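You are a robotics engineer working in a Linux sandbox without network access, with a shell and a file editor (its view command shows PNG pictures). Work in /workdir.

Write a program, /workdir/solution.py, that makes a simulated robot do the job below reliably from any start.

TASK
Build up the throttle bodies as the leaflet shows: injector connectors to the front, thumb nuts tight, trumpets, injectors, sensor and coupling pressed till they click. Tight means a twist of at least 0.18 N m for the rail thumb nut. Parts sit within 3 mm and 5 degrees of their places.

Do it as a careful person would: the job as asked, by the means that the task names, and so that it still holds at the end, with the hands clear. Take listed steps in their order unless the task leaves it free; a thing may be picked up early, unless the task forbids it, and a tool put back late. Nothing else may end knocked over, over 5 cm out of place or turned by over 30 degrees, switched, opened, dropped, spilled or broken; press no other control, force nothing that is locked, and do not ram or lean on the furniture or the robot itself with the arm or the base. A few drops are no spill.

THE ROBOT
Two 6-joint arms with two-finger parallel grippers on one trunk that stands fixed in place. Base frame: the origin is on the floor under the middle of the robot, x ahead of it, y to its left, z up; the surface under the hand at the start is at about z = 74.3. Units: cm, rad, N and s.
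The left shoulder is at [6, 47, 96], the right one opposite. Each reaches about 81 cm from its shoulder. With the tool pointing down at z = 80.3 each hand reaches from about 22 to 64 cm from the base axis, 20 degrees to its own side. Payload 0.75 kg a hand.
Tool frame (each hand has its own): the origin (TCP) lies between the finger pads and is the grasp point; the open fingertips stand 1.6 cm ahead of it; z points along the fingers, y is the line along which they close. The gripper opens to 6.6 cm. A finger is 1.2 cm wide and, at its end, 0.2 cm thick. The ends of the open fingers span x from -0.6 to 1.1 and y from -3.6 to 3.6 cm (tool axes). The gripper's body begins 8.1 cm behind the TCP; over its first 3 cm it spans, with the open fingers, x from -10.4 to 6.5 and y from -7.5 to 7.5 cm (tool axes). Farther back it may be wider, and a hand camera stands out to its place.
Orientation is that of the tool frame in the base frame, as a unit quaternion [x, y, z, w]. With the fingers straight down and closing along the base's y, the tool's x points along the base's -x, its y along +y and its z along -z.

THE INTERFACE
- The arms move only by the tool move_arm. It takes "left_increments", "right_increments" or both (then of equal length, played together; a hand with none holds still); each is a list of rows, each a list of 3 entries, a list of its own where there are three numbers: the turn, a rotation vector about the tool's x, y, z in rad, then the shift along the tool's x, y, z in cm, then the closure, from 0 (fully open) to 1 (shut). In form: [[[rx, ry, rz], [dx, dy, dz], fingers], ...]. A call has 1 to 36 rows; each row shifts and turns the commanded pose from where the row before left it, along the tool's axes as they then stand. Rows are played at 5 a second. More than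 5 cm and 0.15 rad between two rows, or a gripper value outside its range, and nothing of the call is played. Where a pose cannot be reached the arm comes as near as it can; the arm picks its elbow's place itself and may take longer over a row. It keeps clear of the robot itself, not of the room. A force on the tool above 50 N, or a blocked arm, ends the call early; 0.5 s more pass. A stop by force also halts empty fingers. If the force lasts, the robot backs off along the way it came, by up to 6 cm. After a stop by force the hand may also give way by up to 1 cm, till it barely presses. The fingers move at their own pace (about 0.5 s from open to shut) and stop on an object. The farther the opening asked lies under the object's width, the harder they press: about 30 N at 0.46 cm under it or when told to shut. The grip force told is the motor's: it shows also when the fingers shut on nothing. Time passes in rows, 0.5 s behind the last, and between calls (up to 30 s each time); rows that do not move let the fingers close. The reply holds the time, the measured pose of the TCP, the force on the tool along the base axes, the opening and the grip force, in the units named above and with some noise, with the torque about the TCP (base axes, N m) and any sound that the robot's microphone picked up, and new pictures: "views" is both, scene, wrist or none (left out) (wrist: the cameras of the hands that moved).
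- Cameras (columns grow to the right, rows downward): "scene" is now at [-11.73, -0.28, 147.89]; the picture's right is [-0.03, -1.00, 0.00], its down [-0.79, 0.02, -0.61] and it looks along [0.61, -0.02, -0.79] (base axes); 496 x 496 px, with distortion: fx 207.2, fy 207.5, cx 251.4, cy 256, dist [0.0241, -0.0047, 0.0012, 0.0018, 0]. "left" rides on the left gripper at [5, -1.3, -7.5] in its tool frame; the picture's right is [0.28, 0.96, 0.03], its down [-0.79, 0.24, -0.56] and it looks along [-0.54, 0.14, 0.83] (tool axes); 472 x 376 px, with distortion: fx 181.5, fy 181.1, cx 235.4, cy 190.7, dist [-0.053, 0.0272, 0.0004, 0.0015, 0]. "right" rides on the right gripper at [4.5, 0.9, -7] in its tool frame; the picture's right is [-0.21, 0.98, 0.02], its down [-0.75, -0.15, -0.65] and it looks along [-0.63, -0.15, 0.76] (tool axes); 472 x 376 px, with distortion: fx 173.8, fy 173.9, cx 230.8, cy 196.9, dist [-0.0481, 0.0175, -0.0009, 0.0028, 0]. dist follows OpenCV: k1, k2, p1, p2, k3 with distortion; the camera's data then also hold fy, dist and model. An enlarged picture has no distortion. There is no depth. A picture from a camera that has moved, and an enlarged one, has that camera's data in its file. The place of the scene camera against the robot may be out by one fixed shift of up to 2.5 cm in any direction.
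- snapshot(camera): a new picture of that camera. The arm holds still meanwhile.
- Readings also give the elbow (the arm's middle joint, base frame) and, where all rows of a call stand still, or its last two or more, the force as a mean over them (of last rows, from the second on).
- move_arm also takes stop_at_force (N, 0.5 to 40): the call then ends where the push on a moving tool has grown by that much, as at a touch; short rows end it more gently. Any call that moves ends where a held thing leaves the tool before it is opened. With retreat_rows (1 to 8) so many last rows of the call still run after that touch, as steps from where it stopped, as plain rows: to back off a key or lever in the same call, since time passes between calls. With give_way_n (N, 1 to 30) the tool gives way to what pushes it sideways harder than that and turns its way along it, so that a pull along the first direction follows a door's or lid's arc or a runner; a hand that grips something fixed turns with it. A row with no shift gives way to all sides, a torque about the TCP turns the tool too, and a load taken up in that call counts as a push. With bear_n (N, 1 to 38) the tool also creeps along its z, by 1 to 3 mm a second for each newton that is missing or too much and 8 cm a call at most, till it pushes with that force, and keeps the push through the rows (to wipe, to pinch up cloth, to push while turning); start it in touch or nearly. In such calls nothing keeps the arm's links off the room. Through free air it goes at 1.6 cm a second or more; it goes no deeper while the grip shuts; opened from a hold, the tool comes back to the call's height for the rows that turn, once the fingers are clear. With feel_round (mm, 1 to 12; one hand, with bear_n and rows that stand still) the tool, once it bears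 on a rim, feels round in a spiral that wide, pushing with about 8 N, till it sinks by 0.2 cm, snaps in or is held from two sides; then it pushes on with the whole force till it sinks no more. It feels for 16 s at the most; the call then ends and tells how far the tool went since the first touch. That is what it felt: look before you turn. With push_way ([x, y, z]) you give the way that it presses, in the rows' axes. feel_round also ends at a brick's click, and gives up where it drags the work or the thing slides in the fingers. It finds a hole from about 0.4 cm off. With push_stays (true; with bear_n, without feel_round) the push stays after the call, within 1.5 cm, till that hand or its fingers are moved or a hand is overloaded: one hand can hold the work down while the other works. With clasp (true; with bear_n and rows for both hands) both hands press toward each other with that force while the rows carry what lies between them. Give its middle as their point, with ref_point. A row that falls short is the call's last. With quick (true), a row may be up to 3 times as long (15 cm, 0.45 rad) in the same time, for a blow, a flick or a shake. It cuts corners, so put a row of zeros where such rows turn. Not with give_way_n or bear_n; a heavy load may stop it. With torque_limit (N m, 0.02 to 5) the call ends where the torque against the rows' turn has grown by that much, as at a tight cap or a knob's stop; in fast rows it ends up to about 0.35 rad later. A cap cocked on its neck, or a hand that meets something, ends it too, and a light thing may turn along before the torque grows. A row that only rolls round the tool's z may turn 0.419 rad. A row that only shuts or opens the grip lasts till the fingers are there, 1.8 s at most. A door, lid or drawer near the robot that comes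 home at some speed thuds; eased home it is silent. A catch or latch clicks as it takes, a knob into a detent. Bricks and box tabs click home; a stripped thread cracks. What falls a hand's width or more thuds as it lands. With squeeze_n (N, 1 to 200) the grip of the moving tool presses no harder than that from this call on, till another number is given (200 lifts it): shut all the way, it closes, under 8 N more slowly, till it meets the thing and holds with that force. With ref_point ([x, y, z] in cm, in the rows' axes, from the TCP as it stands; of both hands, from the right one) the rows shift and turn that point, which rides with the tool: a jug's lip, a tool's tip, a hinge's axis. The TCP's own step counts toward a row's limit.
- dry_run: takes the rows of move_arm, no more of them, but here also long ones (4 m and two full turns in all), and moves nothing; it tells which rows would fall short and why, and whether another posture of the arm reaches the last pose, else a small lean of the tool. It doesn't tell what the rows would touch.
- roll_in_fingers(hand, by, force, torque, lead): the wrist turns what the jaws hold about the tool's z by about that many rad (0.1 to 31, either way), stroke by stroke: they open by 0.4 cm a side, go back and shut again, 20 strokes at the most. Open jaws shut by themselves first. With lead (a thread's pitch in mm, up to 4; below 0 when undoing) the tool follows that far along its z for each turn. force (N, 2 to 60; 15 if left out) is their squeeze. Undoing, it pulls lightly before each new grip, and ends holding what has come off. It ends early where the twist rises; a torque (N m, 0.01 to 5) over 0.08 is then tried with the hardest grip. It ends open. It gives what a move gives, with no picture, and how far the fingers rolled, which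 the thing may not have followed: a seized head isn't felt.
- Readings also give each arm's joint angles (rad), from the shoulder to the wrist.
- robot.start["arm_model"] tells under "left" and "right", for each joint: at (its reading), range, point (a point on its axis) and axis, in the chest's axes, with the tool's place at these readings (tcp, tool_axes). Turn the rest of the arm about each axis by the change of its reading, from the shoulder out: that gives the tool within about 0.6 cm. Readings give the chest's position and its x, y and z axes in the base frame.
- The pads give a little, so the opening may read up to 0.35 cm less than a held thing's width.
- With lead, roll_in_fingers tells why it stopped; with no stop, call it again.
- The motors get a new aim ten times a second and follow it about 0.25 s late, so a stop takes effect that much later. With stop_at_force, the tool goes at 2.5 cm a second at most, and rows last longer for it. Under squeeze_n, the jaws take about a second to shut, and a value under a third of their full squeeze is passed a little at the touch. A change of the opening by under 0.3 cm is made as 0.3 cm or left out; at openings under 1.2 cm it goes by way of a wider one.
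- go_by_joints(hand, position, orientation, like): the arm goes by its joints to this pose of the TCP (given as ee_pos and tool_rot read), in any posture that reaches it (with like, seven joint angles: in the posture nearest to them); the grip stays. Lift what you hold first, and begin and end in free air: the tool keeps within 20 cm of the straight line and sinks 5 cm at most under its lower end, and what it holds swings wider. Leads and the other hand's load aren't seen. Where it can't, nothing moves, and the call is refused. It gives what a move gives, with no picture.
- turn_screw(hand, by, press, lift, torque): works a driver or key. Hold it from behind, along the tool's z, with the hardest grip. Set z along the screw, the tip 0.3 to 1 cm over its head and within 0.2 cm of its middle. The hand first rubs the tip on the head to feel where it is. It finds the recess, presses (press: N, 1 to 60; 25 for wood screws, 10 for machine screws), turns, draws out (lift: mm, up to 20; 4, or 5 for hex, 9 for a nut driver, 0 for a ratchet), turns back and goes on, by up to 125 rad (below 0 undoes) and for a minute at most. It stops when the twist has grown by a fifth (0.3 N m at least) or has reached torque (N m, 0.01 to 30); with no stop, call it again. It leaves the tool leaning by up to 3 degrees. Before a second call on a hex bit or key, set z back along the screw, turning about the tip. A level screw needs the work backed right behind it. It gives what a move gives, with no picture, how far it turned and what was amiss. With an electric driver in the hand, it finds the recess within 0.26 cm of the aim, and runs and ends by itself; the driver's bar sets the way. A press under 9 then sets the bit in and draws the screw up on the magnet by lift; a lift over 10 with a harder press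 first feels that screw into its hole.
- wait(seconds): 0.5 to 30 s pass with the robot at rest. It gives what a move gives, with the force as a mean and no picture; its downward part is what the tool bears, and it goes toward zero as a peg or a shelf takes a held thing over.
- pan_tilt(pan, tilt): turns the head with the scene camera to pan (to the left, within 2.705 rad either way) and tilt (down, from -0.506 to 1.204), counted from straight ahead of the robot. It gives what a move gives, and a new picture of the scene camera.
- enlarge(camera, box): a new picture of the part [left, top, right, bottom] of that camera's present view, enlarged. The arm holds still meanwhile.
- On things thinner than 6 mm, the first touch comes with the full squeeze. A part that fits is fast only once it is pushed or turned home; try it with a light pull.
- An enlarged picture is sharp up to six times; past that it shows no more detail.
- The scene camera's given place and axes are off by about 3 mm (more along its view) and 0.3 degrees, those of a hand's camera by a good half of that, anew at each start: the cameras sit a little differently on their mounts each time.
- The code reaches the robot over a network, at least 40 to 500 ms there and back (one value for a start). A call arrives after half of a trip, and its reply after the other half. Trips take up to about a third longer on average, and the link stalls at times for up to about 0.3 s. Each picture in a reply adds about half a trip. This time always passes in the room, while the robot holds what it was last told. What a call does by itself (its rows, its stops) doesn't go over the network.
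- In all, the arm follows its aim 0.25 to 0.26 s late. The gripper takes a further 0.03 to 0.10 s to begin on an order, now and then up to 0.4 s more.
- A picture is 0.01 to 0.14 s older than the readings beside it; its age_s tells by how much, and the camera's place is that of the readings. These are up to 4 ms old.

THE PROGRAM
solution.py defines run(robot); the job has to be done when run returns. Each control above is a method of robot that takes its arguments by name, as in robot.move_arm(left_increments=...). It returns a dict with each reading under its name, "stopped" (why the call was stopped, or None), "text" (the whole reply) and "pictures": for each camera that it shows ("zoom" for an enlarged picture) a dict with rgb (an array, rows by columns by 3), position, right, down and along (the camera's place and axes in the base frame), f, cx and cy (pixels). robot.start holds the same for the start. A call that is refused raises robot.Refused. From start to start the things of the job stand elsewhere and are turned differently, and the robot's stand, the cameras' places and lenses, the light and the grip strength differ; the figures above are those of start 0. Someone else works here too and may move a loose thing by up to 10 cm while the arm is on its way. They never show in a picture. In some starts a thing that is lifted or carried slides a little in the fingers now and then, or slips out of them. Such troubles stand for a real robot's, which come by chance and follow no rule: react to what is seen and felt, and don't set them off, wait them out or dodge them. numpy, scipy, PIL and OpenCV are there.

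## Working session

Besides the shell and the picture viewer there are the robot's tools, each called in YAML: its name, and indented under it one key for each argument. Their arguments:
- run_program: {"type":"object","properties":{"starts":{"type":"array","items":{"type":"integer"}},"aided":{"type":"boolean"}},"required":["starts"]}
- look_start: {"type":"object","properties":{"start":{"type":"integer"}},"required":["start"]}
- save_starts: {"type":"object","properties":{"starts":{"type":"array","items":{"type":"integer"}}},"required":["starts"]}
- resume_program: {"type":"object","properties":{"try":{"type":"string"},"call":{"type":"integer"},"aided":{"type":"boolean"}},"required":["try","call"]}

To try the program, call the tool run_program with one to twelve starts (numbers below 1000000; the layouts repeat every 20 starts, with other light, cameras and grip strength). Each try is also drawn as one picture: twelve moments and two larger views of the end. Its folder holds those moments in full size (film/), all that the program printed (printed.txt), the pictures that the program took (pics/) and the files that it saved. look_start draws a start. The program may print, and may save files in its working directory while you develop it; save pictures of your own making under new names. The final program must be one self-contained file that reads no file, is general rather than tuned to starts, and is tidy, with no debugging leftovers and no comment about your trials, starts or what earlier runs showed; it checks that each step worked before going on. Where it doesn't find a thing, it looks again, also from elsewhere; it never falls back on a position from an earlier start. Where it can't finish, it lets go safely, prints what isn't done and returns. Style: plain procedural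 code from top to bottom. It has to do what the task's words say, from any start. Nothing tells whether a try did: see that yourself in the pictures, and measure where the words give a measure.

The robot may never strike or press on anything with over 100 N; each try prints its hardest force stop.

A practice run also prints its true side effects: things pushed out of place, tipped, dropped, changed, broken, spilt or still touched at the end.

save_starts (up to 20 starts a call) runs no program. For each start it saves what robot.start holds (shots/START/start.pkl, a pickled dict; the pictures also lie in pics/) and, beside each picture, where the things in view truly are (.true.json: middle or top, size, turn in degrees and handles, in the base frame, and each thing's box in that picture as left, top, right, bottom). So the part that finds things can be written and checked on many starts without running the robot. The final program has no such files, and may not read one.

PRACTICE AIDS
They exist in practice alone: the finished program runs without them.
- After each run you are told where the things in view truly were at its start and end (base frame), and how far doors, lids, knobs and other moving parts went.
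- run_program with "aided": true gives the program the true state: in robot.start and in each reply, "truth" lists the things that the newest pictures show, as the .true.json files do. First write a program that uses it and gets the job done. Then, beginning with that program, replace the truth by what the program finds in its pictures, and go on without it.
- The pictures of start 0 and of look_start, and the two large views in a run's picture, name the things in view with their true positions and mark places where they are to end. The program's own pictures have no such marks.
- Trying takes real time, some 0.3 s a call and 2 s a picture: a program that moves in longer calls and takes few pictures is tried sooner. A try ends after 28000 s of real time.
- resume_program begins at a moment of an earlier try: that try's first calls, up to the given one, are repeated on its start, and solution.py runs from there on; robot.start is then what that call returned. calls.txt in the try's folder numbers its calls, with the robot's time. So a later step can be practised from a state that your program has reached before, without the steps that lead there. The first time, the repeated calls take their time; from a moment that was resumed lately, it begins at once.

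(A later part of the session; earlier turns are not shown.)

```bash
cd /workdir && cat src/d_arms.py src/f_survey.py
```

```text
# ---------------------------------------------------------------- arms

SHOULDERS = {'left': np.array([6, 47, 96.0]), 'right': np.array([6, -47, 96.0])}
LINKS = ((2, (0, 0, 0)), (1, (6, 0, 30)), (1, (20, 0, 0)), (0, (10, 0, 0)), (1, (10.5, 0, 0)), (0, (9.5, 0, 0)))
UPPER_ARM, FOREARM, HAND_LENGTH, STRETCH = np.hypot(6, 30), 30.0, 20.0, 59.3
LOWEST = np.array([-2.0, -0.9, 0.58, -2.6, 0.3, -2.85])
HIGHEST = np.array([2.0, 1.19, 2.6, 2.6, 2.05, 2.85])
STIFFNESS = np.array([180, 150, 250, 80, 110, 20.0])
OPEN, FINGERTIP = 6.6, np.array([0.3, 0, 1.616])


def forward_kinematics(hand, joints):
    """The tool's pose, and each joint's axis and place."""
    pose, axes, places = shift(*SHOULDERS[hand]), [], []
    for (axis, link), angle in zip(LINKS, joints - (0, 0, np.pi / 2, 0, 0, 0)):
        axes.append(pose[:3, axis])
        places.append(pose[:3, 3])
        pose = pose @ turn(*np.eye(3)[axis] * angle) @ shift(*link)
    return pose @ turn(y=np.pi / 2), np.array(axes), np.array(places)


def inverse_kinematics(hand, pose):
    wrist = apply(pose, (0, 0, -HAND_LENGTH)) - SHOULDERS[hand]
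    span, waist = min(norm(wrist), UPPER_ARM + FOREARM - 0.01), bearing(wrist)
    rise = np.arctan2(wrist[2], norm(wrist[:2]))
    upper = rise + np.arccos((span ** 2 + UPPER_ARM ** 2 - FOREARM ** 2) / (2 * span * UPPER_ARM))
    fore = rise - np.arccos((span ** 2 + FOREARM ** 2 - UPPER_ARM ** 2) / (2 * span * FOREARM))
    shoulder = np.arctan2(30, 6) - upper
    rest = turn(y=fore) @ turn(z=-waist) @ pose @ turn(y=-np.pi / 2)
    return np.array([waist, shoulder, np.pi / 2 - fore - shoulder, np.arctan2(rest[1, 0], -rest[2, 0]),
                     np.arccos(np.clip(rest[0, 0], -1, 1)), np.arctan2(rest[0, 1], rest[0, 2])])


def gravity_load(hand, joints):
    """The torque of the arm's own weight on each joint, in N m."""
    tool, axes, places = forward_kinematics(hand, joints)
    centres = np.vstack([(places[:-1] + places[1:]) / 2, apply(tool, (-1.5, 0, -10))])
    weights = np.triu(np.ones((6, 6))) * (0, 0.09, 0.031, 0.04, 0.012, 0.059)
    levers = weights @ centres - weights.sum(1)[:, None] * places
    return levers[:, 0] * axes[:, 1] - levers[:, 1] * axes[:, 0]


def true_pose(hand, joints, errors):
    """Where the tool truly is at these readings: with the joints' offsets and sag, and the misfit of the arm's foot."""
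    sag = np.r_[0, errors[6:10], 0] * gravity_load(hand, joints)
    return nudge(errors[10:16], SHOULDERS[hand]) @ forward_kinematics(hand, joints + errors[:6] + sag)[0]


def joints_for(hand, pose):
    """The readings at which the tool truly has this pose."""
    errors = job.errors[hand]
    joints = inverse_kinematics(hand, inverse(nudge(errors[10:16], SHOULDERS[hand])) @ pose) - errors[:6]
    return joints - np.r_[0, errors[6:10], 0] * gravity_load(hand, joints)


def reachable(hand, pose):
    if not 20 < norm(apply(pose, (0, 0, -HAND_LENGTH)) - SHOULDERS[hand] - job.errors[hand][10:13]) < STRETCH:
        return False
    joints = joints_for(hand, pose)
    return bool((joints > LOWEST).all() and (joints < HIGHEST).all())


def read_pose(hand):
    return frame(Rotation.from_quat(job.reply[hand + '_tool_rot']).as_matrix(), job.reply[hand + '_ee_pos'])


def read_joints(hand):
    """The joint angles that best suit the readings of the tool's pose and of the elbow's place."""
    pose = read_pose(hand)
    joints = inverse_kinematics(hand, pose)
    _, axes, places = forward_kinematics(hand, joints)
    elbow = np.cross(axes, places[2] - places).T * (1, 1, 0, 0, 0, 0)
    slopes = np.vstack([jacobian(hand, joints, np.zeros(3)) * np.c_[[1, 1, 1, 5, 5, 5]], elbow])
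    return joints + np.linalg.lstsq(slopes, np.r_[np.zeros(6), job.reply[hand + '_elbow'] - places[2]], rcond=None)[0]


def tool_pose(hand):
    return true_pose(hand, read_joints(hand), job.errors[hand])


def held_pose(hand):
    return tool_pose(hand) @ inverse(job.arms[hand].grasp)


def finger_gap(hand):
    return job.reply[hand + '_finger_gap']


def twist(hand):
    return job.reply[hand + '_torque'][2]


def jacobian(hand, joints, point):
    """How a point of the tool frame shifts and turns with each joint."""
    tool, axes, places = forward_kinematics(hand, joints)
    return np.r_[np.cross(axes, apply(tool, point) - places).T, axes.T]


def rows_for(hand, aims, pace):
    """The rows that lead the motors' aim through a list of joint angles, by at most so many cm a row."""
    arm = job.arms[hand]
    rows, pose = [], forward_kinematics(hand, arm.aim)[0]
    for aim in aims:
        share, start = 0.0, arm.aim
        while share < 1:
            speed = jacobian(hand, arm.aim, np.zeros(3)) @ (aim - start)
            needed = max(norm(speed[:3]) / pace, norm(speed[3:]) / 0.12, abs(aim - start).max() / 0.15, 1e-6)
            share = min(1.0, share + (1 - share) / np.ceil(needed * (1 - share)) + 1e-9)
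            arm.aim = start + share * (aim - start)
            last, pose = pose, forward_kinematics(hand, arm.aim)[0]
            step = step_of(inverse(last) @ pose)
            rows.append([step[3:].tolist(), step[:3].tolist(), arm.closure])
    return rows


def play(rows, **options):
    """Plays the rows of one hand or both, and listens for a part that clicks home or pops off."""
    count = max(map(len, rows.values()))
    rows = {hand: [[[0] * 3, [0] * 3, job.arms[hand].closure]] * (count - len(rows[hand])) + rows[hand] for hand in rows}
    for first in range(0, count, 36):
        job.reply = job.robot.move_arm(**{hand + '_increments': rows[hand][first:first + 36] for hand in rows},
                                       **options)
        heard = str(job.reply.get('heard'))
        job.fastened = 'pop' not in heard and (job.fastened or 'snap' in heard or 'click' in heard)
        if job.reply['stopped'] or 'out of reach' in job.reply['text']:
            for hand in rows:
                job.arms[hand].aim = read_joints(hand)
            raise Trouble(f"a move was stopped: {job.reply['stopped'] or 'out of reach'}")


def command(hand, aims, pace=3.5, **options):
    play({hand: rows_for(hand, aims, pace)}, **options)


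def lag_scale(hand, joints):
    """Sag and friction grow with a joint's load."""
    return 1 + abs(gravity_load(hand, joints))


def aims_for(hand, path):
    """Aims that lie ahead of a path of joint readings by what each joint has lately lagged in that direction."""
    arm = job.arms[hand]
    aims, last, arm.run = [], read_joints(hand), np.zeros(6)
    for joints in path:
        change = joints - last
        arm.run = np.where(change * arm.run > 0, arm.run + change, change)
        ways = np.where(abs(arm.run) > 0.002, arm.run > 0, arm.ways)
        if (ways != arm.ways)[1:3].any():
            aims.append(last + arm.lags[ways, range(6)] * lag_scale(hand, last))
        aims.append(joints + arm.lags[ways, range(6)] * lag_scale(hand, joints))
        last, arm.ways = joints, ways
    return aims


def follow(hand, path, pace=3.5, **options):
    """Moves through joint readings in free air, and learns from how far the joints lag at the end."""
    arm, aims = job.arms[hand], aims_for(hand, path)
    command(hand, aims + aims[-1:], pace, **options)
    surprise = (arm.aim - read_joints(hand)) / lag_scale(hand, path[-1]) - arm.lags[arm.ways, range(6)]
    arm.lags[arm.ways, range(6)] += (abs(arm.run) > 0.015) * 0.3 * np.clip(surprise, -0.002, 0.002)
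    arm.friction = abs(job.reply[hand + '_contact_force'][2])


def touching(hand):
    return job.reply[hand + '_contact_force'][2] > job.arms[hand].friction + 5


def relax(*hands):
    """Takes the strain off the arms."""
    rows = {}
    for hand in hands:
        arm, joints = job.arms[hand], read_joints(hand)
        rows[hand] = rows_for(hand, np.linspace(arm.aim, joints + arm.lags.mean(0) * lag_scale(hand, joints), 3), 4)
    play(rows)


def glide(hand, pose, pace=1.0, **options):
    """Moves the tool along a straight line."""
    start = tool_pose(hand)
    step = step_of(pose @ inverse(start), start[:3, 3])
    count = int(max(norm(step[:3]) / pace, norm(step[3:]) / 0.1)) + 1
    path = [joints_for(hand, nudge(step * (k + 1) / count, start[:3, 3]) @ start) for k in range(count)]
    follow(hand, np.clip(path, LOWEST - 0.1, HIGHEST + 0.02), **options)


def fine_step(hand, joints, point, error):
    """The joint step that moves a point of the tool by an error while the elbow, which sticks, stays as it is."""
    weights = np.array([1, 1, 1, 2, 2, 2])
    slopes = jacobian(hand, joints, point) * weights[:, None] * (1, 1, 0, 1, 1, 1)
    return np.linalg.lstsq(slopes, error * weights, rcond=None)[0]


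def backed_off(hand, pose, offset):
    """The pose at this offset from which fine steps lead to the given one."""
    joints = joints_for(hand, pose)
    return true_pose(hand, joints + fine_step(hand, joints, FINGERTIP, np.r_[offset, 0, 0, 0]), job.errors[hand])


def pose_error(hand, pose, point):
    tool = tool_pose(hand)
    return step_of(pose @ inverse(tool), apply(tool, point))


def creep(hand, pose, point=FINGERTIP, **options):
    """One fine step toward a pose. The shoulder's play is taken up where it turns round; a small rise is left out."""
    arm, joints, error = job.arms[hand], read_joints(hand), pose_error(hand, pose, point)
    error[2] *= not 0 < error[2] < 0.25
    step, start = fine_step(hand, joints, point, error), arm.aim.copy()
    way = int(step[1] > 0)
    if abs(step[1]) > 0.001 and way != arm.ways[1]:
        start[1] = joints[1] + (0.9 * arm.lags[way, 1] + 0.1 * arm.lags[1 - way, 1]) * lag_scale(hand, joints)[1]
        arm.ways[1] = way
    count = int(norm(error[:3]) / 0.7) + 1
    command(hand, [start + step * min(k / count, 1) for k in range(count + 2)], **options)


def settle(hand, pose, point=FINGERTIP, within=0.05, slack=0.12):
    """Creeps until a point of the tool is within so many cm of its place sideways, and no higher than the slack."""
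    for _ in range(8):
        error = pose_error(hand, pose, point)
        if touching(hand) or norm(error[:2]) < within and -slack < error[2] < slack + 0.25:
            break
        creep(hand, pose, point)


def set_fingers(hand, gap, **options):
    job.arms[hand].closure = float(np.clip(1 - gap / OPEN, 0, 1))
    command(hand, [job.arms[hand].aim] * 2, **options)


def roll(hand, angle, step=0.4, **options):
    """Rolls the wrist alone."""
    count = int(abs(angle) / step) + 1
    job.arms[hand].aim = job.arms[hand].aim + (0, 0, 0, 0, 0, angle)
    play({hand: [[[0, 0, angle / count * (k < count)], [0, 0, 0], job.arms[hand].closure] for k in range(count + 2)]},
         **options)


def anchor(hand):
    """In free air: gives the motors a known aim, from which the rows then count."""
    arm, joints = job.arms[hand], read_joints(hand)
    aim = joints + arm.lags.mean(0) * lag_scale(hand, joints)
    pose = forward_kinematics(hand, aim)[0]
    job.reply = job.robot.go_by_joints(hand=hand, position=pose[:3, 3].tolist(), like=job.reply[hand + '_joint angles'],
                                       orientation=Rotation.from_matrix(pose[:3, :3]).as_quat().tolist())
    arm.aim = aim


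def pointing(way, lean=0.0, roll=0.0):
    """The tool's axes with the fingers leaning from straight down toward a bearing."""
    return turn(z=way) @ turn(y=np.pi - lean) @ turn(z=roll)


def rest_pose(hand):
    way = np.sign(SHOULDERS[hand][1]) * 20 * DEG
    return shift(*SHOULDERS[hand]) @ turn(z=way) @ shift(x=33, z=6) @ pointing(0)


def set_up(robot):
    """Swings the arms out of the head camera's way and notes each camera's lens and how it shows the bare table."""
    vars(job).clear()
    vars(job).update(robot=robot, reply=robot.start, scale=0.97, table=74.3, shapes={}, lenses={}, greys={}, arms={},
                     things=[], bank=None, fastened=False,
                     errors={'scene': np.zeros(3), 'left': np.zeros(22), 'right': np.zeros(22)})
    for hand in HANDS:
        job.lenses[hand] = robot.start['pictures'].get(hand) or robot.snapshot(camera=hand)['pictures'][hand]
        job.greys[hand] = np.median(job.lenses[hand]['rgb'][:250], (0, 1))
        job.arms[hand] = Record(mount=inverse(read_pose(hand)) @ given_pose(job.lenses[hand]), aim=read_joints(hand),
                                closure=0.0, friction=5.0, ways=np.ones(6, int), load=None, grasp=None,
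                                lags=np.array([[-2, -5.2, -3.4, -2, -1, -2], [2, -0.5, 0, 2, 1, 2]]) / 1000)
    for hand in HANDS:
        anchor(hand)
        follow(hand, [joints_for(hand, rest_pose(hand))])
    job.lenses['scene'] = robot.pan_tilt(pan=0, tilt=0.88)['pictures']['scene']
    job.greys['scene'] = np.median(job.lenses['scene']['rgb'][200:300, 120:380], (0, 1))


# ---------------------------------------------------------------- finding things

# Per kind: how many there are, the colour that gives it away, and how it may lie: (tilt, roll, height, turns to try).
LOOKS = {
    'bank': (1, 'k', [(0, 0, -3, 60), (0, 0, 0, 60), (0, 0, 3, 60)]),
    'rail': (1, 'r', [(0, 0, 0, 45), (90, 0, 0, 60)]),
    'long trumpet': (1, 'y', [(0, 0, 0, 1), (180, 0, 0, 1), (85, 0, 0, 30)]),
    'short trumpet': (2, 'b', [(0, 0, 0, 1), (180, 0, 0, 1), (83, 0, 0, 30)]),
    'ring': (3, 'o', [(0, 0, 0, 1)]),
    'injector': (3, 'g', [(0, 0, 0.6, 24), (90, 90, 0, 30), (90, -90, 0, 30)]),
    'sensor': (1, 'y', [(0, 0, 0.6, 1), (90, 0, 0, 30)]),
    'coupling': (1, 'y', [(0, 0, 0, 1), (90, 0, 0, 30)]),
    'nut': (2, 'k', [(0, 0, 0, 1), (180, 0, 0, 1), (90, 0, 0, 20)]),
}
PEGS = ('sensor', 'injector')
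SURE = 0.52


def things_of(kind):
    return [thing for thing in job.things if thing.kind == kind]


def loose_parts():
    return [thing for thing in job.things if thing.seat is None and thing.kind != 'rack']


def forget(thing):
    job.things = [other for other in job.things if other is not thing]


def centre_of(thing):
    return apply(thing.pose, shape_of(thing.kind).centre)


def screen(picture, *left_out):
    """Tells a picture what may stand in the way: the other things and the hands."""
    picture.screens = [(shape_of(thing.kind), thing.pose) for thing in job.things
                       if not any(thing is other for other in left_out)]
    if picture.camera in HANDS:
        picture.screens.append((finger_shape(finger_gap(picture.camera) - 0.1), tool_pose(picture.camera)))
    else:
        picture.screens += [(shape(finger_gap(hand)), tool_pose(hand))
                            for hand in HANDS for shape in (finger_shape, hand_shape)]
    return picture


def close_up(camera, thing, margin=0.6):
    return screen(zoom(camera, centre_of(thing), shape_of(thing.kind).radius + margin), thing)


def move_bank(pose):
    for thing in job.things:
        if thing.seat is not None:
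            thing.pose = pose @ thing.seat


def level(pose):
    return shift(*pose[:2, 3], job.table) @ turn(z=bearing(pose[:, 0]))


def see_bank(hand):
    """Fits the bank afresh, as this hand's camera has it."""
    pose, score = match(close_up(hand, job.bank), 'bank', [level(job.bank.pose)], 1.2, [1, 1, 0.5, 0.02, 0.02, 0.05])
    if score < SURE - 0.14:
        raise Trouble('the bank is not where it was')
    move_bank(pose)


def resting_poses(kind, floor):
    """The poses in which a thing may lie on a floor of this height."""
    for tilt, roll, height, count in LOOKS[kind][2]:
        pose = turn(x=tilt * DEG) @ turn(z=roll * DEG) @ shift(*-shape_of(kind).centre)
        pose = shift(z=floor + height * job.scale - apply(pose, shape_of(kind).cloud)[:, 2].min()) @ pose
        yield from (turn(z=2 * np.pi * k / count) @ pose for k in range(count))


def patches(picture, kind):
    """The places on the table that show a thing's colour where no known thing accounts for it."""
    shape, colour, eye = shape_of(kind), LOOKS[kind][1], picture.pose[:3, 3]
    mask = (colour_maps(picture)[colour] > 0.5).astype(np.uint8)
    for body, pose in picture.screens:
        points = apply(pose, body.skin[~np.isin(body.colours, list('ksS')) | (colour == 'k')])
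        for pixel, far in zip(np.clip(project(picture, points), -99, 999), norm(points - eye, axis=1)):
            cv2.circle(mask, (int(pixel[0]), int(pixel[1])), int((0.3 + body.mesh / 2) * picture.f / far + 1), 0, -1)
    _, _, stats, middles = cv2.connectedComponentsWithStats(cv2.morphologyEx(mask, cv2.MORPH_CLOSE, np.ones((3, 3))))
    places = at_height(picture, middles[1:], job.table + 1)
    shares = stats[1:, 4] * (norm(places - eye, axis=1) / picture.f / shape.mesh) ** 2 / np.sum(shape.colours == colour)
    keep = (shares > 0.04) & (shares < 0.9) & (abs(places[:, :2] - (46, 0)) < (33, 72)).all(1)
    return places[keep][np.argsort(-shares[keep])][:10]


def identify(camera, kind, place):
    """Tries a kind's resting poses on a close-up of a place; gives the best one and its score."""
    shape = shape_of(kind)
    picture = screen(zoom(camera, place, shape.radius + 2), *things_of('bank') * (kind == 'bank'))
    raised = kind != 'bank' and (abs(apply(inverse(job.bank.pose), place)[:2]) < (14, 5)).all()
    guesses = []
    for pose in resting_poses(kind, job.table + 0.8 * raised):
        middle = apply(pose, shape.skin[shape.colours == LOOKS[kind][1]].mean(0))
        guesses.append(shift(*at_height(picture, project(picture, place), middle[2]) - middle) @ pose)
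    depth = 3 if kind == 'bank' else 0.1
    pose, score = match(picture, kind, guesses, min(6, 0.8 * shape.radius), [3, 3, depth, 0.004, 0.004, 0.3])
    return pose, score * min(1, 0.4 + 2.5 * in_view(picture, shape, pose, shape.skin[::5]).mean())


def find_bank(views):
    """Finds the bank by its black plate, wherever it stands."""
    for view in views:
        view.screens = []
    finds = [identify('scene', 'bank', place) for view in views for place in patches(view, 'bank')]
    pose, score = max(finds, key=lambda find: find[1], default=(None, 0))
    if score < SURE:
        raise Trouble('the bank is not to be seen')
    return pose


def find_parts(views, kind):
    """Adds the missing parts of a kind that these views show."""
    finds, tried = [], []
    while len(things_of(kind)) < LOOKS[kind][0]:
        for view in views:
            for place in patches(screen(view), kind):
                if all(norm(place - other) > 1 for other in tried):
                    tried.append(place)
                    pose, score = identify(view.camera, kind, place)
                    doubt = 0.08 * (place[0] > 72) + 0.04 * (pose[2, 2] < 0.9)
                    finds.append((score - doubt, Record(kind=kind, pose=pose, seat=None)))
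        finds = [(score, part) for score, part in finds if score > SURE
                 and all(norm(centre_of(part) - centre_of(thing)) > 1.5 for thing in job.things)]
        if not finds:
            return
        job.things.append(max(finds, key=lambda find: find[0])[1])


def find_rack():
    """The rack is under the injectors that stand in it."""
    feet = [part.pose[:3, 3] for part in things_of('injector') if part.pose[2, 2] > 0.9 and part.seat is None]
    if len(feet) > 1 and not things_of('rack'):
        rack = Record(kind='rack', pose=level(shift(*np.mean(feet, 0)) @ turn(z=bearing(feet[1] - feet[0]))), seat=None)
        rack.pose, _ = match(close_up('scene', rack, 3), 'rack', [rack.pose], 4, [3, 3, 0.1, 0.004, 0.004, 0.05])
        job.things.append(rack)


def find_missing(views):
    for kind in list(LOOKS)[1:]:
        find_parts(views, kind)
        find_rack()
    return [kind for kind in LOOKS if len(things_of(kind)) < LOOKS[kind][0]]


def table_views():
    return [zoom('scene', (48, y, job.table), 28) for y in (0, 40, -40)]


def still_there(views, thing):
    """Checks a loose thing in the view that has it nearest the middle; one that is hidden there is trusted."""
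    view = screen(min(views, key=lambda view: abs(project(view, centre_of(thing))[0] - view.rgb.shape[1] / 2)), thing)
    shape = shape_of(thing.kind)
    if in_view(view, shape, thing.pose, shape.skin[::5]).mean() < 0.15 or centre_of(thing)[0] < 23:
        return True
    return match(view, thing.kind, [thing.pose], 0.6, [0.5, 0.5, 0.1, 0.004, 0.004, 0.05])[1] > SURE


def survey(wanted=()):
    """Brings the list of things up to date. Where a wanted kind is short, the hands' cameras search the table too."""
    for hand in HANDS:
        park(hand)
    views = table_views()
    pose, score = match(screen(views[0], job.bank), 'bank', [level(job.bank.pose)], 2, [2, 2, 0.05, 0.002, 0.002, 0.1])
    if score < SURE + 0.08:
        pose = find_bank(views)
        pose = shift(*at_height(views[0], project(views[0], pose[:3, 3]), job.table) - pose[:3, 3]) @ pose
    move_bank(level(pose))
    for part in loose_parts():
        if not any(part is arm.load for arm in job.arms.values()) and not still_there(views, part):
            forget(part)
    missing = find_missing(views)
    for (x, y), hand in product(((46, 8), (26, 18), (60, 30), (40, 56)), HANDS):
        if set(missing) & set(wanted):
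            target = np.array([x, np.sign(SHOULDERS[hand][1]) * y, job.table])
            line = (target - SHOULDERS[hand])[:2]
            travel(hand, viewpoint(hand, target, bearing(line), min(norm(line), 50), 22, 0))
            missing = find_missing([zoom(hand, target, 40)])
            park(hand)
```

```bash
cd /workdir && cat src/c_vision.py dv.py solution.py tr.sh t35.py
```

```text
# ---------------------------------------------------------------- pictures

HUES = {'r': (0, 10), 'o': (18, 10), 'y': (44, 14), 'g': (130, 40), 'b': (220, 25)}


def given_pose(picture):
    """A camera's pose as the robot reports it."""
    axes = Rotation.from_matrix(np.c_[picture['right'], picture['down'], picture['along']])
    return frame(axes.as_matrix(), picture['position'])


def camera_pose(camera, given, errors):
    """Where a camera truly is, by the calibrated errors."""
    if camera == 'scene':
        return given @ turn(*errors)
    mount = job.arms[camera].mount
    joints = inverse_kinematics(camera, given @ inverse(mount))
    return true_pose(camera, joints, errors) @ nudge(errors[16:], mount[:3, 3]) @ mount


def zoom(camera, point=None, radius=None, window=None):
    """An enlarged picture of the ball round a point, or of a window of the camera's view."""
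    lens = job.lenses[camera]
    if window is None:
        given = given_pose(lens) if camera == 'scene' else read_pose(camera) @ job.arms[camera].mount
        ray = apply(inverse(camera_pose(camera, given, job.errors[camera])), point)
        depth, size = max(ray[2], 1.0), np.array(lens['rgb'].shape[1::-1])
        half = size / 2 * np.clip(2 * lens['f'] * radius * norm(ray) / depth ** 2 / size[1], 1 / 6, 1)
        flat = ray[:2] / depth
        middle = (lens['cx'], lens['cy']) + lens['f'] * flat * (1 + lens.get('dist', [0])[0] * min(flat @ flat, 1))
        middle = np.clip(middle, half, size - half)
        window = np.r_[middle - half, middle + half]
    shot = job.robot.enlarge(camera=camera, box=[float(v) for v in window])['pictures']['zoom']
    given = given_pose(shot)
    return Record(camera=camera, rgb=shot['rgb'], f=shot['f'], middle=np.array([shot['cx'], shot['cy']]), given=given,
                  pose=camera_pose(camera, given, job.errors[camera]), maps={}, screens=[])


def project(picture, points):
    rays = apply(inverse(picture.pose), points)
    return picture.middle + picture.f * rays[..., :2] / np.maximum(rays[..., 2:], 1e-3)


def sight(picture, pixels):
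    """The world directions of pixels."""
    flat = (np.asarray(pixels) - picture.middle) / picture.f
    return unit(flat @ picture.pose[:3, :2].T + picture.pose[:3, 2])


def at_height(picture, pixels, height):
    rays, eye = sight(picture, pixels), picture.pose[:3, 3]
    return eye + rays * (height - eye[2]) / np.minimum(rays[..., 2:], -1e-3)


def gradients(picture):
    if 'gradients' not in picture.maps:
        image = np.log(cv2.GaussianBlur(picture.rgb.astype(np.float32), (0, 0), 1.0) + 30)
        picture.maps['gradients'] = [cv2.Sobel(image, cv2.CV_32F, k, 1 - k, scale=1 / 8) for k in (1, 0)]
    return picture.maps['gradients']


def edge_maps(picture):
    """For eight directions, how well each pixel suits an edge with that normal."""
    if 'edges' not in picture.maps:
        gx, gy = gradients(picture)
        xx, xy, yy = (gx * gx).sum(2), (gx * gy).sum(2), (gy * gy).sum(2)
        across = [np.sqrt(abs(c * c * xx + 2 * c * s * xy + s * s * yy))
                  for c, s in ((float(np.cos(a)), float(np.sin(a))) for a in np.arange(8) * np.pi / 8)]
        maps = []
        for k in range(8):
            strength = np.maximum(across[k] - 1.5 * across[k - 4] - 0.01, 0)
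            strength = cv2.GaussianBlur(strength / (strength + 0.05), (0, 0), 2.0)
            maps.append(strength - 0.7 * cv2.blur(strength, (25, 25)))
        picture.maps['edges'] = maps
    return picture.maps['edges']


def colour_maps(picture):
    """How surely each pixel has each of the telling colours."""
    if 'colours' not in picture.maps:
        image = cv2.GaussianBlur((picture.rgb / job.greys[picture.camera]).astype(np.float32), (0, 0), 0.8)
        hue, saturation, value = cv2.split(cv2.cvtColor(image, cv2.COLOR_RGB2HSV))
        vivid = np.clip((saturation * value / (value + 0.15) - 0.12) / 0.15, 0, 1)
        maps = {colour: vivid * np.clip(3 - 2 * abs((hue - middle + 180) % 360 - 180) / width, 0, 1)
                for colour, (middle, width) in HUES.items()}
        dark = np.clip((0.6 - value) / 0.15, 0, 1)
        picture.maps['colours'] = dict(maps, k=dark * (1 - vivid), s=(1 - dark) * (1 - vivid))
    return picture.maps['colours']


def in_view(picture, shape, pose, points):
    """Which points of a shape show: in the picture, and behind neither the shape nor one of the picture's screens."""
    world, eye = apply(pose, points), picture.pose[:3, 3]
    pixels = project(picture, world)
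    shown = ((pixels > 2) & (pixels < np.array(picture.rgb.shape[1::-1]) - 3)).all(1)
    for body, place in [(shape, pose)] + picture.screens:
        near = shown & (norm(np.cross(unit(world - eye), apply(place, body.centre) - eye), axis=1) < body.radius)
        if near.any():
            back = inverse(place)
            shown[near] = ~hidden(body, apply(back, world[near]), apply(back, eye))
    return shown


def edge_samples(picture, shape, pose, spacing=4):
    """World points, pixels and pixel normals of the edges that a shape should show."""
    eye = apply(inverse(pose), picture.pose[:3, 3])
    pixel = norm(eye - shape.centre) / picture.f
    points, tangents = contour(shape, eye, max(1, round(3 * spacing * pixel / shape.mesh)))
    shown = in_view(picture, shape, pose, points)
    world = apply(pose, points[shown])
    pixels = project(picture, world)
    run = project(picture, apply(pose, (points + pixel * tangents)[shown])) - pixels
    keep = norm(run, axis=1) > 0.25
    return world[keep], pixels[keep], unit(run[keep, ::-1] * (1, -1))


def nearest_edges(picture, pixels, normals, reach):
    """How far along each normal the likeliest edge lies, and its weight."""
    steps = np.arange(-reach, reach + 0.1, 0.5)
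    x, y = ((pixels[:, k, None] + steps * normals[:, k, None]).astype(np.float32) for k in (0, 1))
    gx, gy = (cv2.remap(g, x, y, cv2.INTER_CUBIC) for g in gradients(picture))
    nx, ny = normals.T[:, :, None, None]
    across, along = norm(gx * nx + gy * ny, axis=2), norm(gx * ny - gy * nx, axis=2)
    left, mid, right = across[:, :-2], across[:, 1:-1], across[:, 2:]
    weight = ((mid >= left) & (mid > right) & (mid > 0.025) & (along[:, 1:-1] < 0.5 * mid)) * mid / (mid + 0.08)
    offset = steps[1:-1] + 0.25 * np.clip((left - right) / np.minimum(left - 2 * mid + right, -1e-9), -1, 1)
    best = np.arange(len(pixels)), (weight * np.exp(-0.5 * (offset / (0.6 * reach)) ** 2)).argmax(1)
    return offset[best], weight[best]


def fit(pictures, shape, pose, spread, axes=np.eye(3), expected=None, reaches=(8, 6, 4, 3, 2, 2)):
    """Fits a pose to the edges in pictures. The spread tells how far it may shift along and turn about the axes.

    Gives the pose, the share of its edges that were found, and the information on a nudge about the shape's centre.
    """
    expected = pose if expected is None else expected
    both = np.kron(np.eye(2), axes)
    prior = both @ np.diag(1 / np.square(spread)) @ both.T
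    for reach in reaches:
        pivot = apply(pose, shape.centre)
        rows = []
        for picture in pictures:
            world, pixels, normals = edge_samples(picture, shape, pose)
            if len(world):
                slopes = [((project(picture, apply(nudge(step, pivot), world)) - pixels) * normals).sum(1) / 1e-4
                          for step in 1e-4 * np.eye(6)]
                rows.append(np.array([*slopes, *nearest_edges(picture, pixels, normals, reach)]))
        if not rows:
            return pose, 0.0, prior
        rows = np.hstack(rows)
        slopes, offsets, step = rows[:6], rows[6], np.zeros(6)
        pull = prior @ step_of(expected @ inverse(pose), pivot)
        for width in (0.5, 0.5, 0.25, 0.25, 0.25):
            weights = 0.3 * rows[7] / (1 + ((offsets - step @ slopes) / (width * reach)) ** 2) ** 2
            information = (slopes * weights) @ slopes.T + prior
            step = np.linalg.solve(information, slopes @ (weights * offsets) + pull)
        pose = nudge(step, pivot) @ pose
    return pose, np.mean((rows[7] > 0) & (abs(offsets - step @ slopes) < reaches[-1] / 2)), information


def best_shift(layers, reach, stride):
    """The pixel shift at which points collect most from their maps; a layer is (map, pixels, weight)."""
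    reach = int(reach / stride + 1) * stride
    total = np.zeros((2 * reach // stride + 1,) * 2, np.float32)
    for image, pixels, weight in layers:
        if len(pixels):
            padded = cv2.copyMakeBorder(image, reach, reach, reach, reach, cv2.BORDER_CONSTANT)
            total += weight * sum(padded[v:v + 2 * reach + 1:stride, u:u + 2 * reach + 1:stride]
                                  for u, v in pixels.round().astype(int))
    return np.array(np.unravel_index(total.argmax(), total.shape))[::-1] * stride - reach, total.max()


def edge_layers(picture, shape, pose, spacing):
    _, pixels, normals = edge_samples(picture, shape, pose, spacing)
    ways = np.round(bearing(normals.T) / (np.pi / 8)) % 8
    return [(image, pixels[ways == k], 1 / (len(pixels) + 5)) for k, image in enumerate(edge_maps(picture))]


def colour_layers(picture, shape, pose):
    maps = colour_maps(picture)
    picks = np.flatnonzero(np.isin(shape.colours, list(maps)))
    picks = picks[::len(picks) // 400 * 2 + 1]
    picks = picks[in_view(picture, shape, pose, shape.skin[picks])]
    pixels = [project(picture, apply(pose, shape.skin[picks[shape.colours[picks] == colour]])) for colour in maps]
    total = sum(np.sqrt(len(some)) for some in pixels) + 0.5
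    return [(image, some, 1 / total / np.sqrt(len(some))) for image, some in zip(maps.values(), pixels) if len(some)]


def swing(picture, point, pixels):
    """The turn about the camera that moves a point's image by so many pixels."""
    eye = picture.pose[:3, 3]
    axis = np.cross(unit(point - eye), sight(picture, project(picture, point) + pixels))
    return nudge(np.r_[0, 0, 0, axis], eye)


def match(picture, kind, guesses, reach, spread, axes=np.eye(3)):
    """Looks for a thing within so many cm of some guessed poses; gives the best pose and a score from 0 to 1."""
    shape, starts, results = shape_of(kind), [], []
    for guess in guesses:
        centre = apply(guess, shape.centre)
        size = picture.f / norm(centre - picture.pose[:3, 3])
        layers = edge_layers(picture, shape, guess, np.clip(shape.radius * size / 12, 2, 8))
        layers += [(image, pixels, weight / 3) for image, pixels, weight in colour_layers(picture, shape, guess)]
        pixels, score = best_shift(layers, reach * size, 2)
        starts.append((score, guess, shift(*(apply(swing(picture, centre, pixels), centre) - centre)) @ guess))
    starts.sort(key=lambda start: -start[0])
    reaches = np.round(np.geomspace(np.clip(shape.radius * size / 9, 4, 12), 3, 7))
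    for _, guess, pose in starts[:4]:
        pose, found, _ = fit([picture], shape, pose, spread, axes, guess, reaches)
        score = np.sqrt(found * sum(weight * image[tuple(pixels.round().astype(int).T[::-1])].sum()
                                    for image, pixels, weight in colour_layers(picture, shape, pose)))
        results.append((pose, score))
    return max(results, key=lambda result: result[1] * (1.1 if result[0][2, 2] > 0.9 else 1))


"""dev helpers: logging robot wrapper, drawing, truth"""
import os; os.environ['OMP_NUM_THREADS']='1'
import lib, pickle, time, re, copy
from lib import *
from mont import mont
cv2.setNumThreads(1)
np.set_printoptions(suppress=True,precision=2,linewidth=200)
NAMES={'throttle body bank':'bank','air pressure sensor':'sensor','green injector':'injector','fuel rail':'rail','rail thumb nut':'nut','fuel coupling':'coupling','trumpet seal ring':'ring','short intake trumpet':'short trumpet','long intake trumpet':'long trumpet'}
def start_no(): return int(re.search(r'start(\d+)',os.getcwd()).group(1))
def draw(pic,items,up=2,spacing=3):
    im=cv2.resize(pic.rgb[:,:,::-1],None,fx=up,fy=up,interpolation=cv2.INTER_CUBIC)
    for it,(shape,pose) in enumerate(items):
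        for u,v in (edge_samples(pic,shape,pose,spacing)[1]+.5)*up-.5: cv2.circle(im,(int(round(u*8)),int(round(v*8))),4,[(0,255,0),(255,0,255),(255,255,0)][it%3],-1,cv2.LINE_AA,3)
    return im
def slim(p): return Record(**{**vars(p),'maps':{},'screens':[]})
def state(): return copy.deepcopy({k:v for k,v in vars(job).items() if k not in('robot','shapes')})
def restore(st,robot=None):
    vars(job).clear(); vars(job).update(copy.deepcopy(st),shapes={},robot=robot)
def true_pose_of(t,scale):
    k=NAMES[t['name']]; c=np.array(t['centre'],float); old=job.scale; job.scale=scale; sh=shape_of(k); job.scale=old
    return shift(*c)@turn(z=t.get('yaw',0)*DEG)@shift(*-sh.centre)
LOG=dict(pics=[],states={},n=0,ims=[])
class Spy:
    def __init__(s,r,n0=0): s.r=r; s.start=r.start; s.Refused=r.Refused; LOG['n']=n0; s.truth=None
    def __getattr__(s,k):
        def f(**kw):
            LOG['n']+=1; r=getattr(s.r,k)(**kw)
            if r.get('truth'): s.truth=r['truth']
            ex={a:b for a,b in r.items() if a not in KEYS and not re.match('(left|right)_|.*allow|.*times; it',a)}
            if ex or r.get('stopped'): note('EVENT',k,ex,r.get('stopped') or '')
            return r
        return f
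KEYS={'stopped','text','t','pictures','truth','chest position','chest axes','head pan, tilt'}
def callers(n=3):
    import traceback
    return [f.name for f in traceback.extract_stack() if f.filename.endswith('lib.py') and f.name not in('command','follow','persist','build','<genexpr>','<listcomp>','<lambda>')][-n:]
def note(*a):
    TRACE.write(f"{LOG['n']} "+' '.join(map(str,a))+'\n'); TRACE.flush()
def spy_track():
    t0=lib.match
    def t(pic,kind,guesses,*a,**k):
        p,q=t0(pic,kind,guesses,*a,**k); sh=shape_of(kind); c=apply(guesses[0],sh.centre); who=(callers(1) or ['-'])[0]
        if who=='still_there' and q>SURE or who=='identify' and q<SURE-.05: return p,q
        if who=='identify': note('SEE',who,kind,apply(p,sh.centre).round(1),'up',p[2,2].round(1),'q',np.round(q,2)); return p,q
        note('SEE',who,pic.camera[0],kind,step_of(p@inverse(guesses[0]),c)*[1,1,1,57.3,57.3,57.3],'q',np.round(q,2))
        if who=='inspect': P=inverse(job.bank.pose)@p; note('SITS',kind,P[:3,3],np.degrees(P[:2,2]).round(1),np.degrees(bearing(P[:,0])).round(1))
        rec=Record(n=LOG['n'],pic=slim(pic),kind=kind,guesses=guesses,pose=p,gap=finger_gap(pic.camera) if pic.camera in HANDS else 0,tool=tool_pose(pic.camera) if pic.camera in HANDS else None,things=[(x.kind,x.pose) for x in job.things if any(x.pose is b for a_,b in pic.screens)],args=(a,k),scale=job.scale,greys=job.greys,who=who,q=q)
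        pickle.dump(rec,open(f"m{LOG['n']:04d}.pkl",'wb'))
        im=draw(pic,[(sh,p)],1,7); cv2.imwrite(f"v{LOG['n']:04d}.jpg",im if pic.camera=='scene' else im[::-1,::-1]); return p,q
    lib.match=t
def mark(name): LOG['states'][name]=(LOG['n'],state()); note('MARK',name); dump()
def dump(): pickle.dump(LOG,open('log.pkl','wb'))
def status(h,ref=None,tag=''):
    a=job.arms[h]; P=tool_pose(h)@inverse(a.grasp)
    print(tag,LOG['n'],step_of(P@inverse(ref),ref[:3,3])*[1,1,1,57.3,57.3,57.3],'F',np.round(job.reply.get(h+'_mean force',job.reply[h+'_contact_force'])),'gap',finger_gap(h),((a.aim-read_joints(h))*1000).round())
def from_truth(o):
    b=o['bank']; G=job.bank.pose@inverse(true_pose_of(b,job.scale)); job.bank.seat=np.eye(4); job.things=[job.bank]
    for t in o['truth']:
        k=NAMES.get(t['name'])
        if k and k!='bank':
            P=true_pose_of(t,job.scale)
            if t.get('tilt',0)>60: P=P@shift(z=1.7)@turn(y=np.pi/2)@shift(z=-1.7)
            job.things.append(Record(kind=k,pose=G@P,seat=None))
    R=[t.pose for t in job.things if t.kind in('sensor','injector')]
    job.things.append(Record(kind='rack',pose=frame(R[0][:3,:3],np.mean([r[:3,3] for r in R],0)-[0,0,.6]),seat=None))
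def of(k): return [t for t in job.things if t.kind==k]
def spy_moves(names=('creep',),full=False):
    p0=lib.play
    def p(rows,**k):
        try: p0(rows,**k)
        finally:
            import traceback
            fn=callers()
            for h in rows:
                a=job.arms[h]; P=tool_pose(h)@inverse(a.grasp) if a.load else tool_pose(h)@shift(*FINGERTIP)
                if job.bank: P=inverse(job.bank.pose)@P
                LOG.setdefault('q',[]).append((LOG['n'],h,fn[-3:],a.aim.copy(),read_joints(h),np.r_[job.reply.get(h+'_mean force',job.reply[h+'_contact_force']),job.reply[h+'_torque']]))
                tilt=np.degrees(np.arcsin(np.clip(P[:2,2],-1,1)))
                TRACE.write(f"{LOG['n']} t{job.reply['t']:.0f} {'>'.join(fn[-3:])} {h[0]} {a.load.kind if a.load else '-'} p{P[:3,3]} tilt{tilt.round(1)} yaw{np.degrees(bearing(P[:,0])):.1f} F{np.round(job.reply.get(h+'_mean force',job.reply[h+'_contact_force'])).astype(int)} gap{finger_gap(h)} g{job.reply[h+'_gripper_force']} T{job.reply[h+'_torque'][2]} {job.reply.get('heard') or ''}\n"); TRACE.flush()
    lib.play=p
    global TRACE; TRACE=open('trace.txt','w'); lib.print=lambda *a:(note('PRINT',*a),print(LOG['n'],str(a[0])[:90]))
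def resume(robot,run,name):
    n,st=pickle.load(open(f'/workdir/runs/{run}/log.pkl','rb'))['states'][name]; robot=Spy(robot,n); restore(st,robot); job.reply={**job.reply,**robot.start}; spy_track(); spy_moves(); return robot
def whole(robot,first=-2,last=99):
    t0=time.time()
    if first<-1:
        spy_track(); spy_moves(); robot=Spy(robot); lib.prepare(robot); mark('-2')
    if first<0:
        if not lib.persist(lib.bring_bank): print('BANK FAILED')
        mark('-1')
    for k,(kind,place) in enumerate(STEPS):
        if first<=k<=last:
            ok=lib.build(kind,place); mark(str(k))
            if not ok: print('FAILED',k,kind); break
    for h in HANDS: lib.park(h)
    print('done',LOG['n'],'real',round(time.time()-t0),'cpu',round(time.process_time()))
import sys; sys.path.insert(0,'/workdir')
from dv import *
def run(robot):
    spy_track(); spy_moves(); robot=Spy(robot); lib.prepare(robot); mark('-2')
    print([job.errors[h][16:19] for h in HANDS], job.scale)
    robot.snapshot(camera='scene'); T=[t for t in robot.truth if 'seal' in t['name']]
    lib.survey()
    leans=(0,16) if start_no()%2 else (8,32)
    n=0
    for gap in ((0.55,0.45,0.35) if start_no()%2 else (0.5,0.42,0.32)):
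      for lean in leans:
        for off in ((0,45) if lean==leans[0] else (22,67)):
            PARTS['ring'].width=gap; best=None
            for r in of('ring'):
                t=min(T,key=lambda t:norm(np.array(t['centre'][:2])-r.pose[:2,3])); yaw=t.get('yaw',0)*DEG
                P=shift(*r.pose[:3,3]); tree=surroundings(r)
                for q in range(4):
                  for side in(1,-1):
                    g=turn(z=yaw+(off+90*q)*DEG)@shift(0,side*2.26*job.scale,.15+.5*np.sin(lean*DEG))@pointing(0,lean*DEG)@shift(*-FINGERTIP)
                    c=posture_cost('right',P@g,1.8,tree,{})
                    if c<np.inf and(best is None or c<best[0]): best=(c,r,P,g,t)
            if best is None: print('none',gap,lean,off); continue
            c,r,P,g,t=best; r.pose=P
            note('TRIAL',gap,lean,off,t.get('yaw'))
            try: lib.pick(r,'right',g)
            except Trouble as e: note('PRINT',e)
            a=job.arms['right']
            if a.load:
                P=shift(*P[:2,3],job.table); 
                lib.glide('right',shift(z=-2.)@tool_pose('right'))
                lib.lower('right',shift(z=-.6)@tool_pose('right'),np.eye(4)); r.pose=shift(*held_pose('right')[:2,3],job.table); lib.draw_off('right',1.8)
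            else:
                lib.set_fingers('right',2); lib.glide('right',shift(z=4)@tool_pose('right'))
    lib.park('right'); mark('end')
#!/bin/sh
# tr.sh run from to [grep -v pattern]
awk -v a=$2 -v b=$3 '$1>=a && $1<=b' /workdir/runs/$1/trace.txt | grep -Ev "${4:-XXXX}" | sed -E 's/bring_part>//;s/settle>creep/sc/;s/ t[0-9]+ / /;s/\[ +/[/g;s/ +/ /g;s/ \]/]/g;s/tilt//;s/set_fingers/sf/;s/lower>creep/lo/;s/mount>//' | cut -c1-140
from sv import *
import sys
o,T,q=load(102); out=[]
def pick(part,h,g):
    a=job.arms[h]; a.load=part; a.grasp=g; job.reply[h+'_finger_gap']=PARTS[part.kind].width; out.append(f" {part.kind[:2]}.{h[0]}{np.degrees(np.arccos(-(part.pose@g)[2,2])):.0f}")
def put_down(h,goals):
    a=job.arms[h]; g=best_goal(h,goals); out.append(f"/{norm(g[:2,3]-a.load.pose[:2,3]):.0f}"+'L'*int(g[2,2]<.9)); a.load.pose=g; a.load=None
def insert(h,seat):
    a=job.arms[h]; a.load.seat=seat@shift(z=-2.1*(a.load.kind=='ring')); a.load=None; move_bank(job.bank.pose); out.append('')
def slide(d): out.append(f' d{d} |'); move_bank(bank_path(0)[-1])
lib.pick=pick; lib.put_down=put_down; lib.insert=insert; lib.slide_bank=slide; lib.survey=lambda *a:None
for s in map(int,sys.argv[1:]):
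    by=t2.things(s); b=by['throttle body bank'][0]; job.scale=b['size'][0]/30; job.bank=Record(kind='bank',pose=true_pose_of(b,job.scale),seat=np.eye(4)); job.table=job.bank.pose[2,3]
    from_truth(dict(bank=b,truth=[t for L in by.values() for t in L])); t0=time.time(); out.clear()
    try:
        for _ in range(9):
            if bring_bank(): break
        for kind,place in STEPS:
            seat=shift(*np.array(place)*job.scale); ps=[p for p in things_of(kind) if p.seat is None]
            for _ in range(4*bool(ps)):
                bring_part(ps,seat)
                if not out[-1]: break
    except Trouble as e: out.append(str(e))
    print(s,''.join(out),round(time.time()-t0),flush=True)
```

```bash
cd /workdir && ls runs | tr '\n' ' ' | cut -c1-1500; echo; ls runs/032_start103 | grep -v '^[mv][0-9]' ; ls old; grep -l "ring" runs/*/printed.txt | tr '\n' ' '; ls *.py | tr '\n' ' '
```

```text
002_start0 003_start0 005_start0 005_start18 005_start6 006_start0 006_start18 006_start6 007_start0 007_start18 008_start0 008_start18 009_start0 009_start18 010_start18 011_start0 012_start18 013_start18 014_start18 015_start18 016_start18 017_start18 018_start18 019_start18 020_start18 021_start18 022_start18 023_start18 024_start18 025_start18 026_start18 027_start18 028_start18 029_start101 029_start102 029_start104 029_start107 029_start113 029_start115 029_start116 029_start119 030_start103 030_start115 031_start103 031_start104 031_start115 031_start116 032_start103 032_start104 032_start115 032_start116 

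calls.txt
film
film.png
log.pkl
pics
printed.txt
solution.py
trace.txt
src_ctx3
src_ctx4
t1.py
t10.py
t11.py
t12.py
t13.py
t21.py
t3.py
t4.py
t5.py
t6.py
t7.py
t8.py
t9.py
t9b.py
runs/002_start0/printed.txt runs/003_start0/printed.txt runs/017_start18/printed.txt runs/018_start18/printed.txt runs/027_start18/printed.txt runs/028_start18/printed.txt runs/030_start103/printed.txt runs/030_start115/printed.txt ba.py dev.py dev2.py dv.py e1.py ed.py exp.py exp_insert.py kin.py lib.py models.py mont.py rec.py ref.py solution.py sv.py t2.py t20.py t22.py t23.py t24.py t25.py t26.py t30.py t31.py t32.py t33.py t34.py t35.py t36.py t37.py t38.py t39.py t40.py t41.py vis.py 
```

```bash
cd /workdir && sed -n 1,150p src/b_shapes.py | grep -n -A60 "^PLANS\|^BODY_X" | head -110; cat ed.py build.sh
```

```text
65:BODY_X, BODY_Y, RAIL_Y, STUD_X, SENSOR_XY = (7.5, 0, -7.5), 2.2, -3.4, (11.5, -11.5), (-13.0, 3.0)
66-BODY = [(2.68, 0.8, 's'), (2.68, 1.12, 's'), (2.5, 1.3, 'S'), (2.5, 6.22, 's'), (2.4, 6.32, 'S'), (1.98, 6.32, 'S'),
67-        (1.98, 7.87, 's'), (1.86, 8.0, 'S'), (1.62, 8.0, 's'), (1.62, 4.8, 'N'), (0, 4.8, 'y')]
68-SOCKET = [(1.21, 0.8, 's'), (1.21, 3.6, 's'), (0.42, 3.6, 's'), (0.42, 2.3, 'S'), (0, 2.3, 's')]
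69-POST = [(0.7, 0.8, 's'), (0.7, 6.8, 's'), (0.25, 6.8, 'S'), (0.25, 10.4, 's'), (0, 10.4, 's')]
70:PLANS = {
71-    'bank': ([(x, BODY_Y, BODY) for x in BODY_X] + [(x, RAIL_Y, SOCKET) for x in BODY_X] + [(*SENSOR_XY, SOCKET)]
72-             + [(x, RAIL_Y, POST) for x in STUD_X],
73-             [box((-15, 15), (-5.96, 5.96), (0, 0.8), 'k'), box((10.8, 11.3), (0.2, 4.2), (2.7, 6.7), 'S')]
74-             + [box((x - 0.94, x + 0.94), (-2.48, 0), (0.8, 3.0), 's') for x in BODY_X]
75-             + [box((x - 1.4, x + 1.4), (1.34, 3.06), (2.3, 3.1), 's') for x in (-3.75, 3.75)]),
76-    'rack': ([], [box((-9.6, 9.6), (-1.8, 1.8), (0.35, 1.8), 's'), box((-11, 11), (-1.7, 1.7), (0, 0.3), 'k')]),
77-    'sensor': ([(0, 0, [(0, 0, 's'), (0.33, 0, 's'), (0.33, 1.2, 'S'), (1.1, 1.2, 'k'), (1.1, 3.2, 'k'),
78-                        (0.9, 3.4, 'k'), (0.6, 3.4, 'k'), (0.6, 4.1, 'y'), (0.5, 4.2, 'y'), (0, 4.2, 'y')])], []),
79-    'injector': ([(0, 0, [(0, 0, 's'), (0.33, 0, 's'), (0.33, 1.2, 'S'), (0.8, 1.2, 's'), (0.8, 2.4, 's'),
80-                          (0.8, 4.1, 'g'), (0.7, 4.2, 'g'), (0.45, 4.2, 'g'), (0.45, 4.75, 's'), (0.45, 4.97, 'n'),
81-                          (0.45, 5.24, 's'), (0.3, 5.4, 's'), (0, 5.4, 's')])],
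82-                 [box((-0.57, 0.57), (-1.9, -0.6), (2.83, 3.75), 'k')]),
83-    'rail': ([(0, 0, [(0.4, 2.0, 's'), (0.4, 3.1, 's'), (0.29, 3.2, 's'), (0, 3.2, 's')])]
84-             + [(x, 0, [(0.35, 2.01, 's'), (0, 2.01, 's')]) for x in STUD_X],
85-             [box((-12.78, 12.78), (-1, 1), (0, 2.0), 'r')]),
86-    'nut': ([(0, 0, [(0.33, 0, 'k'), (0.75, 0, 'k'), (0.75, 0.5, 'K'), (1.27, 0.5, 'k'), (1.27, 1.37, 'k'),
87-                     (1.0, 1.5, 'k'), (0.33, 1.5, 'k'), (0.33, 0, 'K')])], []),
88-    'coupling': ([(0, 0, [(0, 0, 's'), (0.42, 0, 'k'), (0.9, 0, 's'), (0.9, 0.37, 's'), (0.9, 1.15, 'k'),
89-                          (0.9, 2.28, 's'), (0.79, 2.4, 's'), (0.54, 2.4, 's'), (0.54, 3.24, 'y'), (0.39, 3.4, 'y'),
90-                          (0, 3.4, 'y')])], []),
91-    'ring': ([(0, 0, [(2.03, 0, 'o'), (2.48, 0, 'o'), (2.48, 0.69, 'o'), (2.03, 0.69, 'o'), (2.03, 0, 'O')])], []),
92-    'short trumpet': (trumpet(4.0, 'b'), []),
93-    'long trumpet': (trumpet(6.2, 'y'), []),
94-}
95-
96-
97-def shape_of(kind):
98-    key = kind, round(job.scale, 4)
99-    if key not in job.shapes:
100-        mesh = 0.4 if kind in ('bank', 'rack') else 0.25 if kind == 'rail' or 'trumpet' in kind else 0.15
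101-        job.shapes[key] = make_shape(*PLANS[kind], job.scale, mesh)
102-    return job.shapes[key]
103-
104-
105-def finger_shape(gap):
106-    """The tapered ends of the fingers, in the tool frame."""
107-    corners = np.array([(-1.83, 0.49, -3), (-0.16, 0.03, 1.616), (-1.83, 2.27, -3), (-0.16, 0.12, 1.616),
108-                        (1.7, 0.49, -3), (0.82, 0.03, 1.616), (1.7, 2.27, -3), (0.82, 0.12, 1.616)])
109-    key = 'fingers', round(gap, 2)
110-    if key not in job.shapes:
111-        job.shapes[key] = make_shape([], [((corners + (0, gap / 2, 0)) * (1, side, 1), 'k') for side in (1, -1)])
112-    return job.shapes[key]
113-
114-
115-def hidden(shape, points, eye):
116-    """Which of the points the shape hides from the eye, all in the shape's frame."""
117-    ray, length = unit(eye - points), norm(eye - points, axis=1)
118-    x, y, r0, z0, r1, z1 = shape.cones.T
119-    px, py, pz = points[:, :1] - x, points[:, 1:2] - y, points[:, 2:] - z0
120-    slope = (r1 - r0) / (z1 - z0)
121-    radius, growth = r0 - 0.004 + slope * pz, slope * ray[:, 2:]
122-    a = ray[:, :1] ** 2 + ray[:, 1:2] ** 2 - growth ** 2 + 1e-12
123-    b = px * ray[:, :1] + py * ray[:, 1:2] - radius * growth
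124-    disc = b * b - a * (px * px + py * py - radius ** 2)
125-    covered = np.zeros(len(points), bool)
126-    for sign in (1, -1):
127-        far = (sign * np.sqrt(np.maximum(disc, 0)) - b) / a
128-        along = (pz + far * ray[:, 2:]) / (z1 - z0)
129-        covered |= ((disc > 0) & (far > 0.06) & (far < length[:, None]) & (along > 0) & (along < 1)).any(1)
130-    for planes in shape.hulls:
import glob,re
def setdef(name,new,after=None):
    """replace a top-level def (or add after another one)"""
    for p in sorted(glob.glob('/workdir/src/*.py')):
        s=open(p).read(); m=re.search(r'^def %s\(.*?(?=^\S|\Z)'%(after or name),s.replace('\ndef ','\ndef '),re.S|re.M) if False else None
        i=s.find('\ndef %s('%(after or name))
        if i<0: continue
        m=re.search(r'\n\n\n(?=\S)',s[i:]); j=i+m.start() if m else len(s.rstrip('\n'))
        new=new.strip('\n')
        s=s[:j]+'\n\n\n'+new+s[j:] if after else s[:i]+'\n'+new+s[j:] if new else s[:i-2]+s[j:]
        open(p,'w').write(s); return
    raise SystemExit('no def '+(after or name))
def sub(a,b):
    hits=[p for p in glob.glob('/workdir/src/*.py') if a in open(p).read()]
    assert len(hits)==1 and open(hits[0]).read().count(a)==1,(a,hits)
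    s=open(hits[0]).read(); open(hits[0],'w').write(s.replace(a,b))
#!/bin/sh
cd /workdir && cat src/*.py > lib.py && python3 -c "import lib"
```

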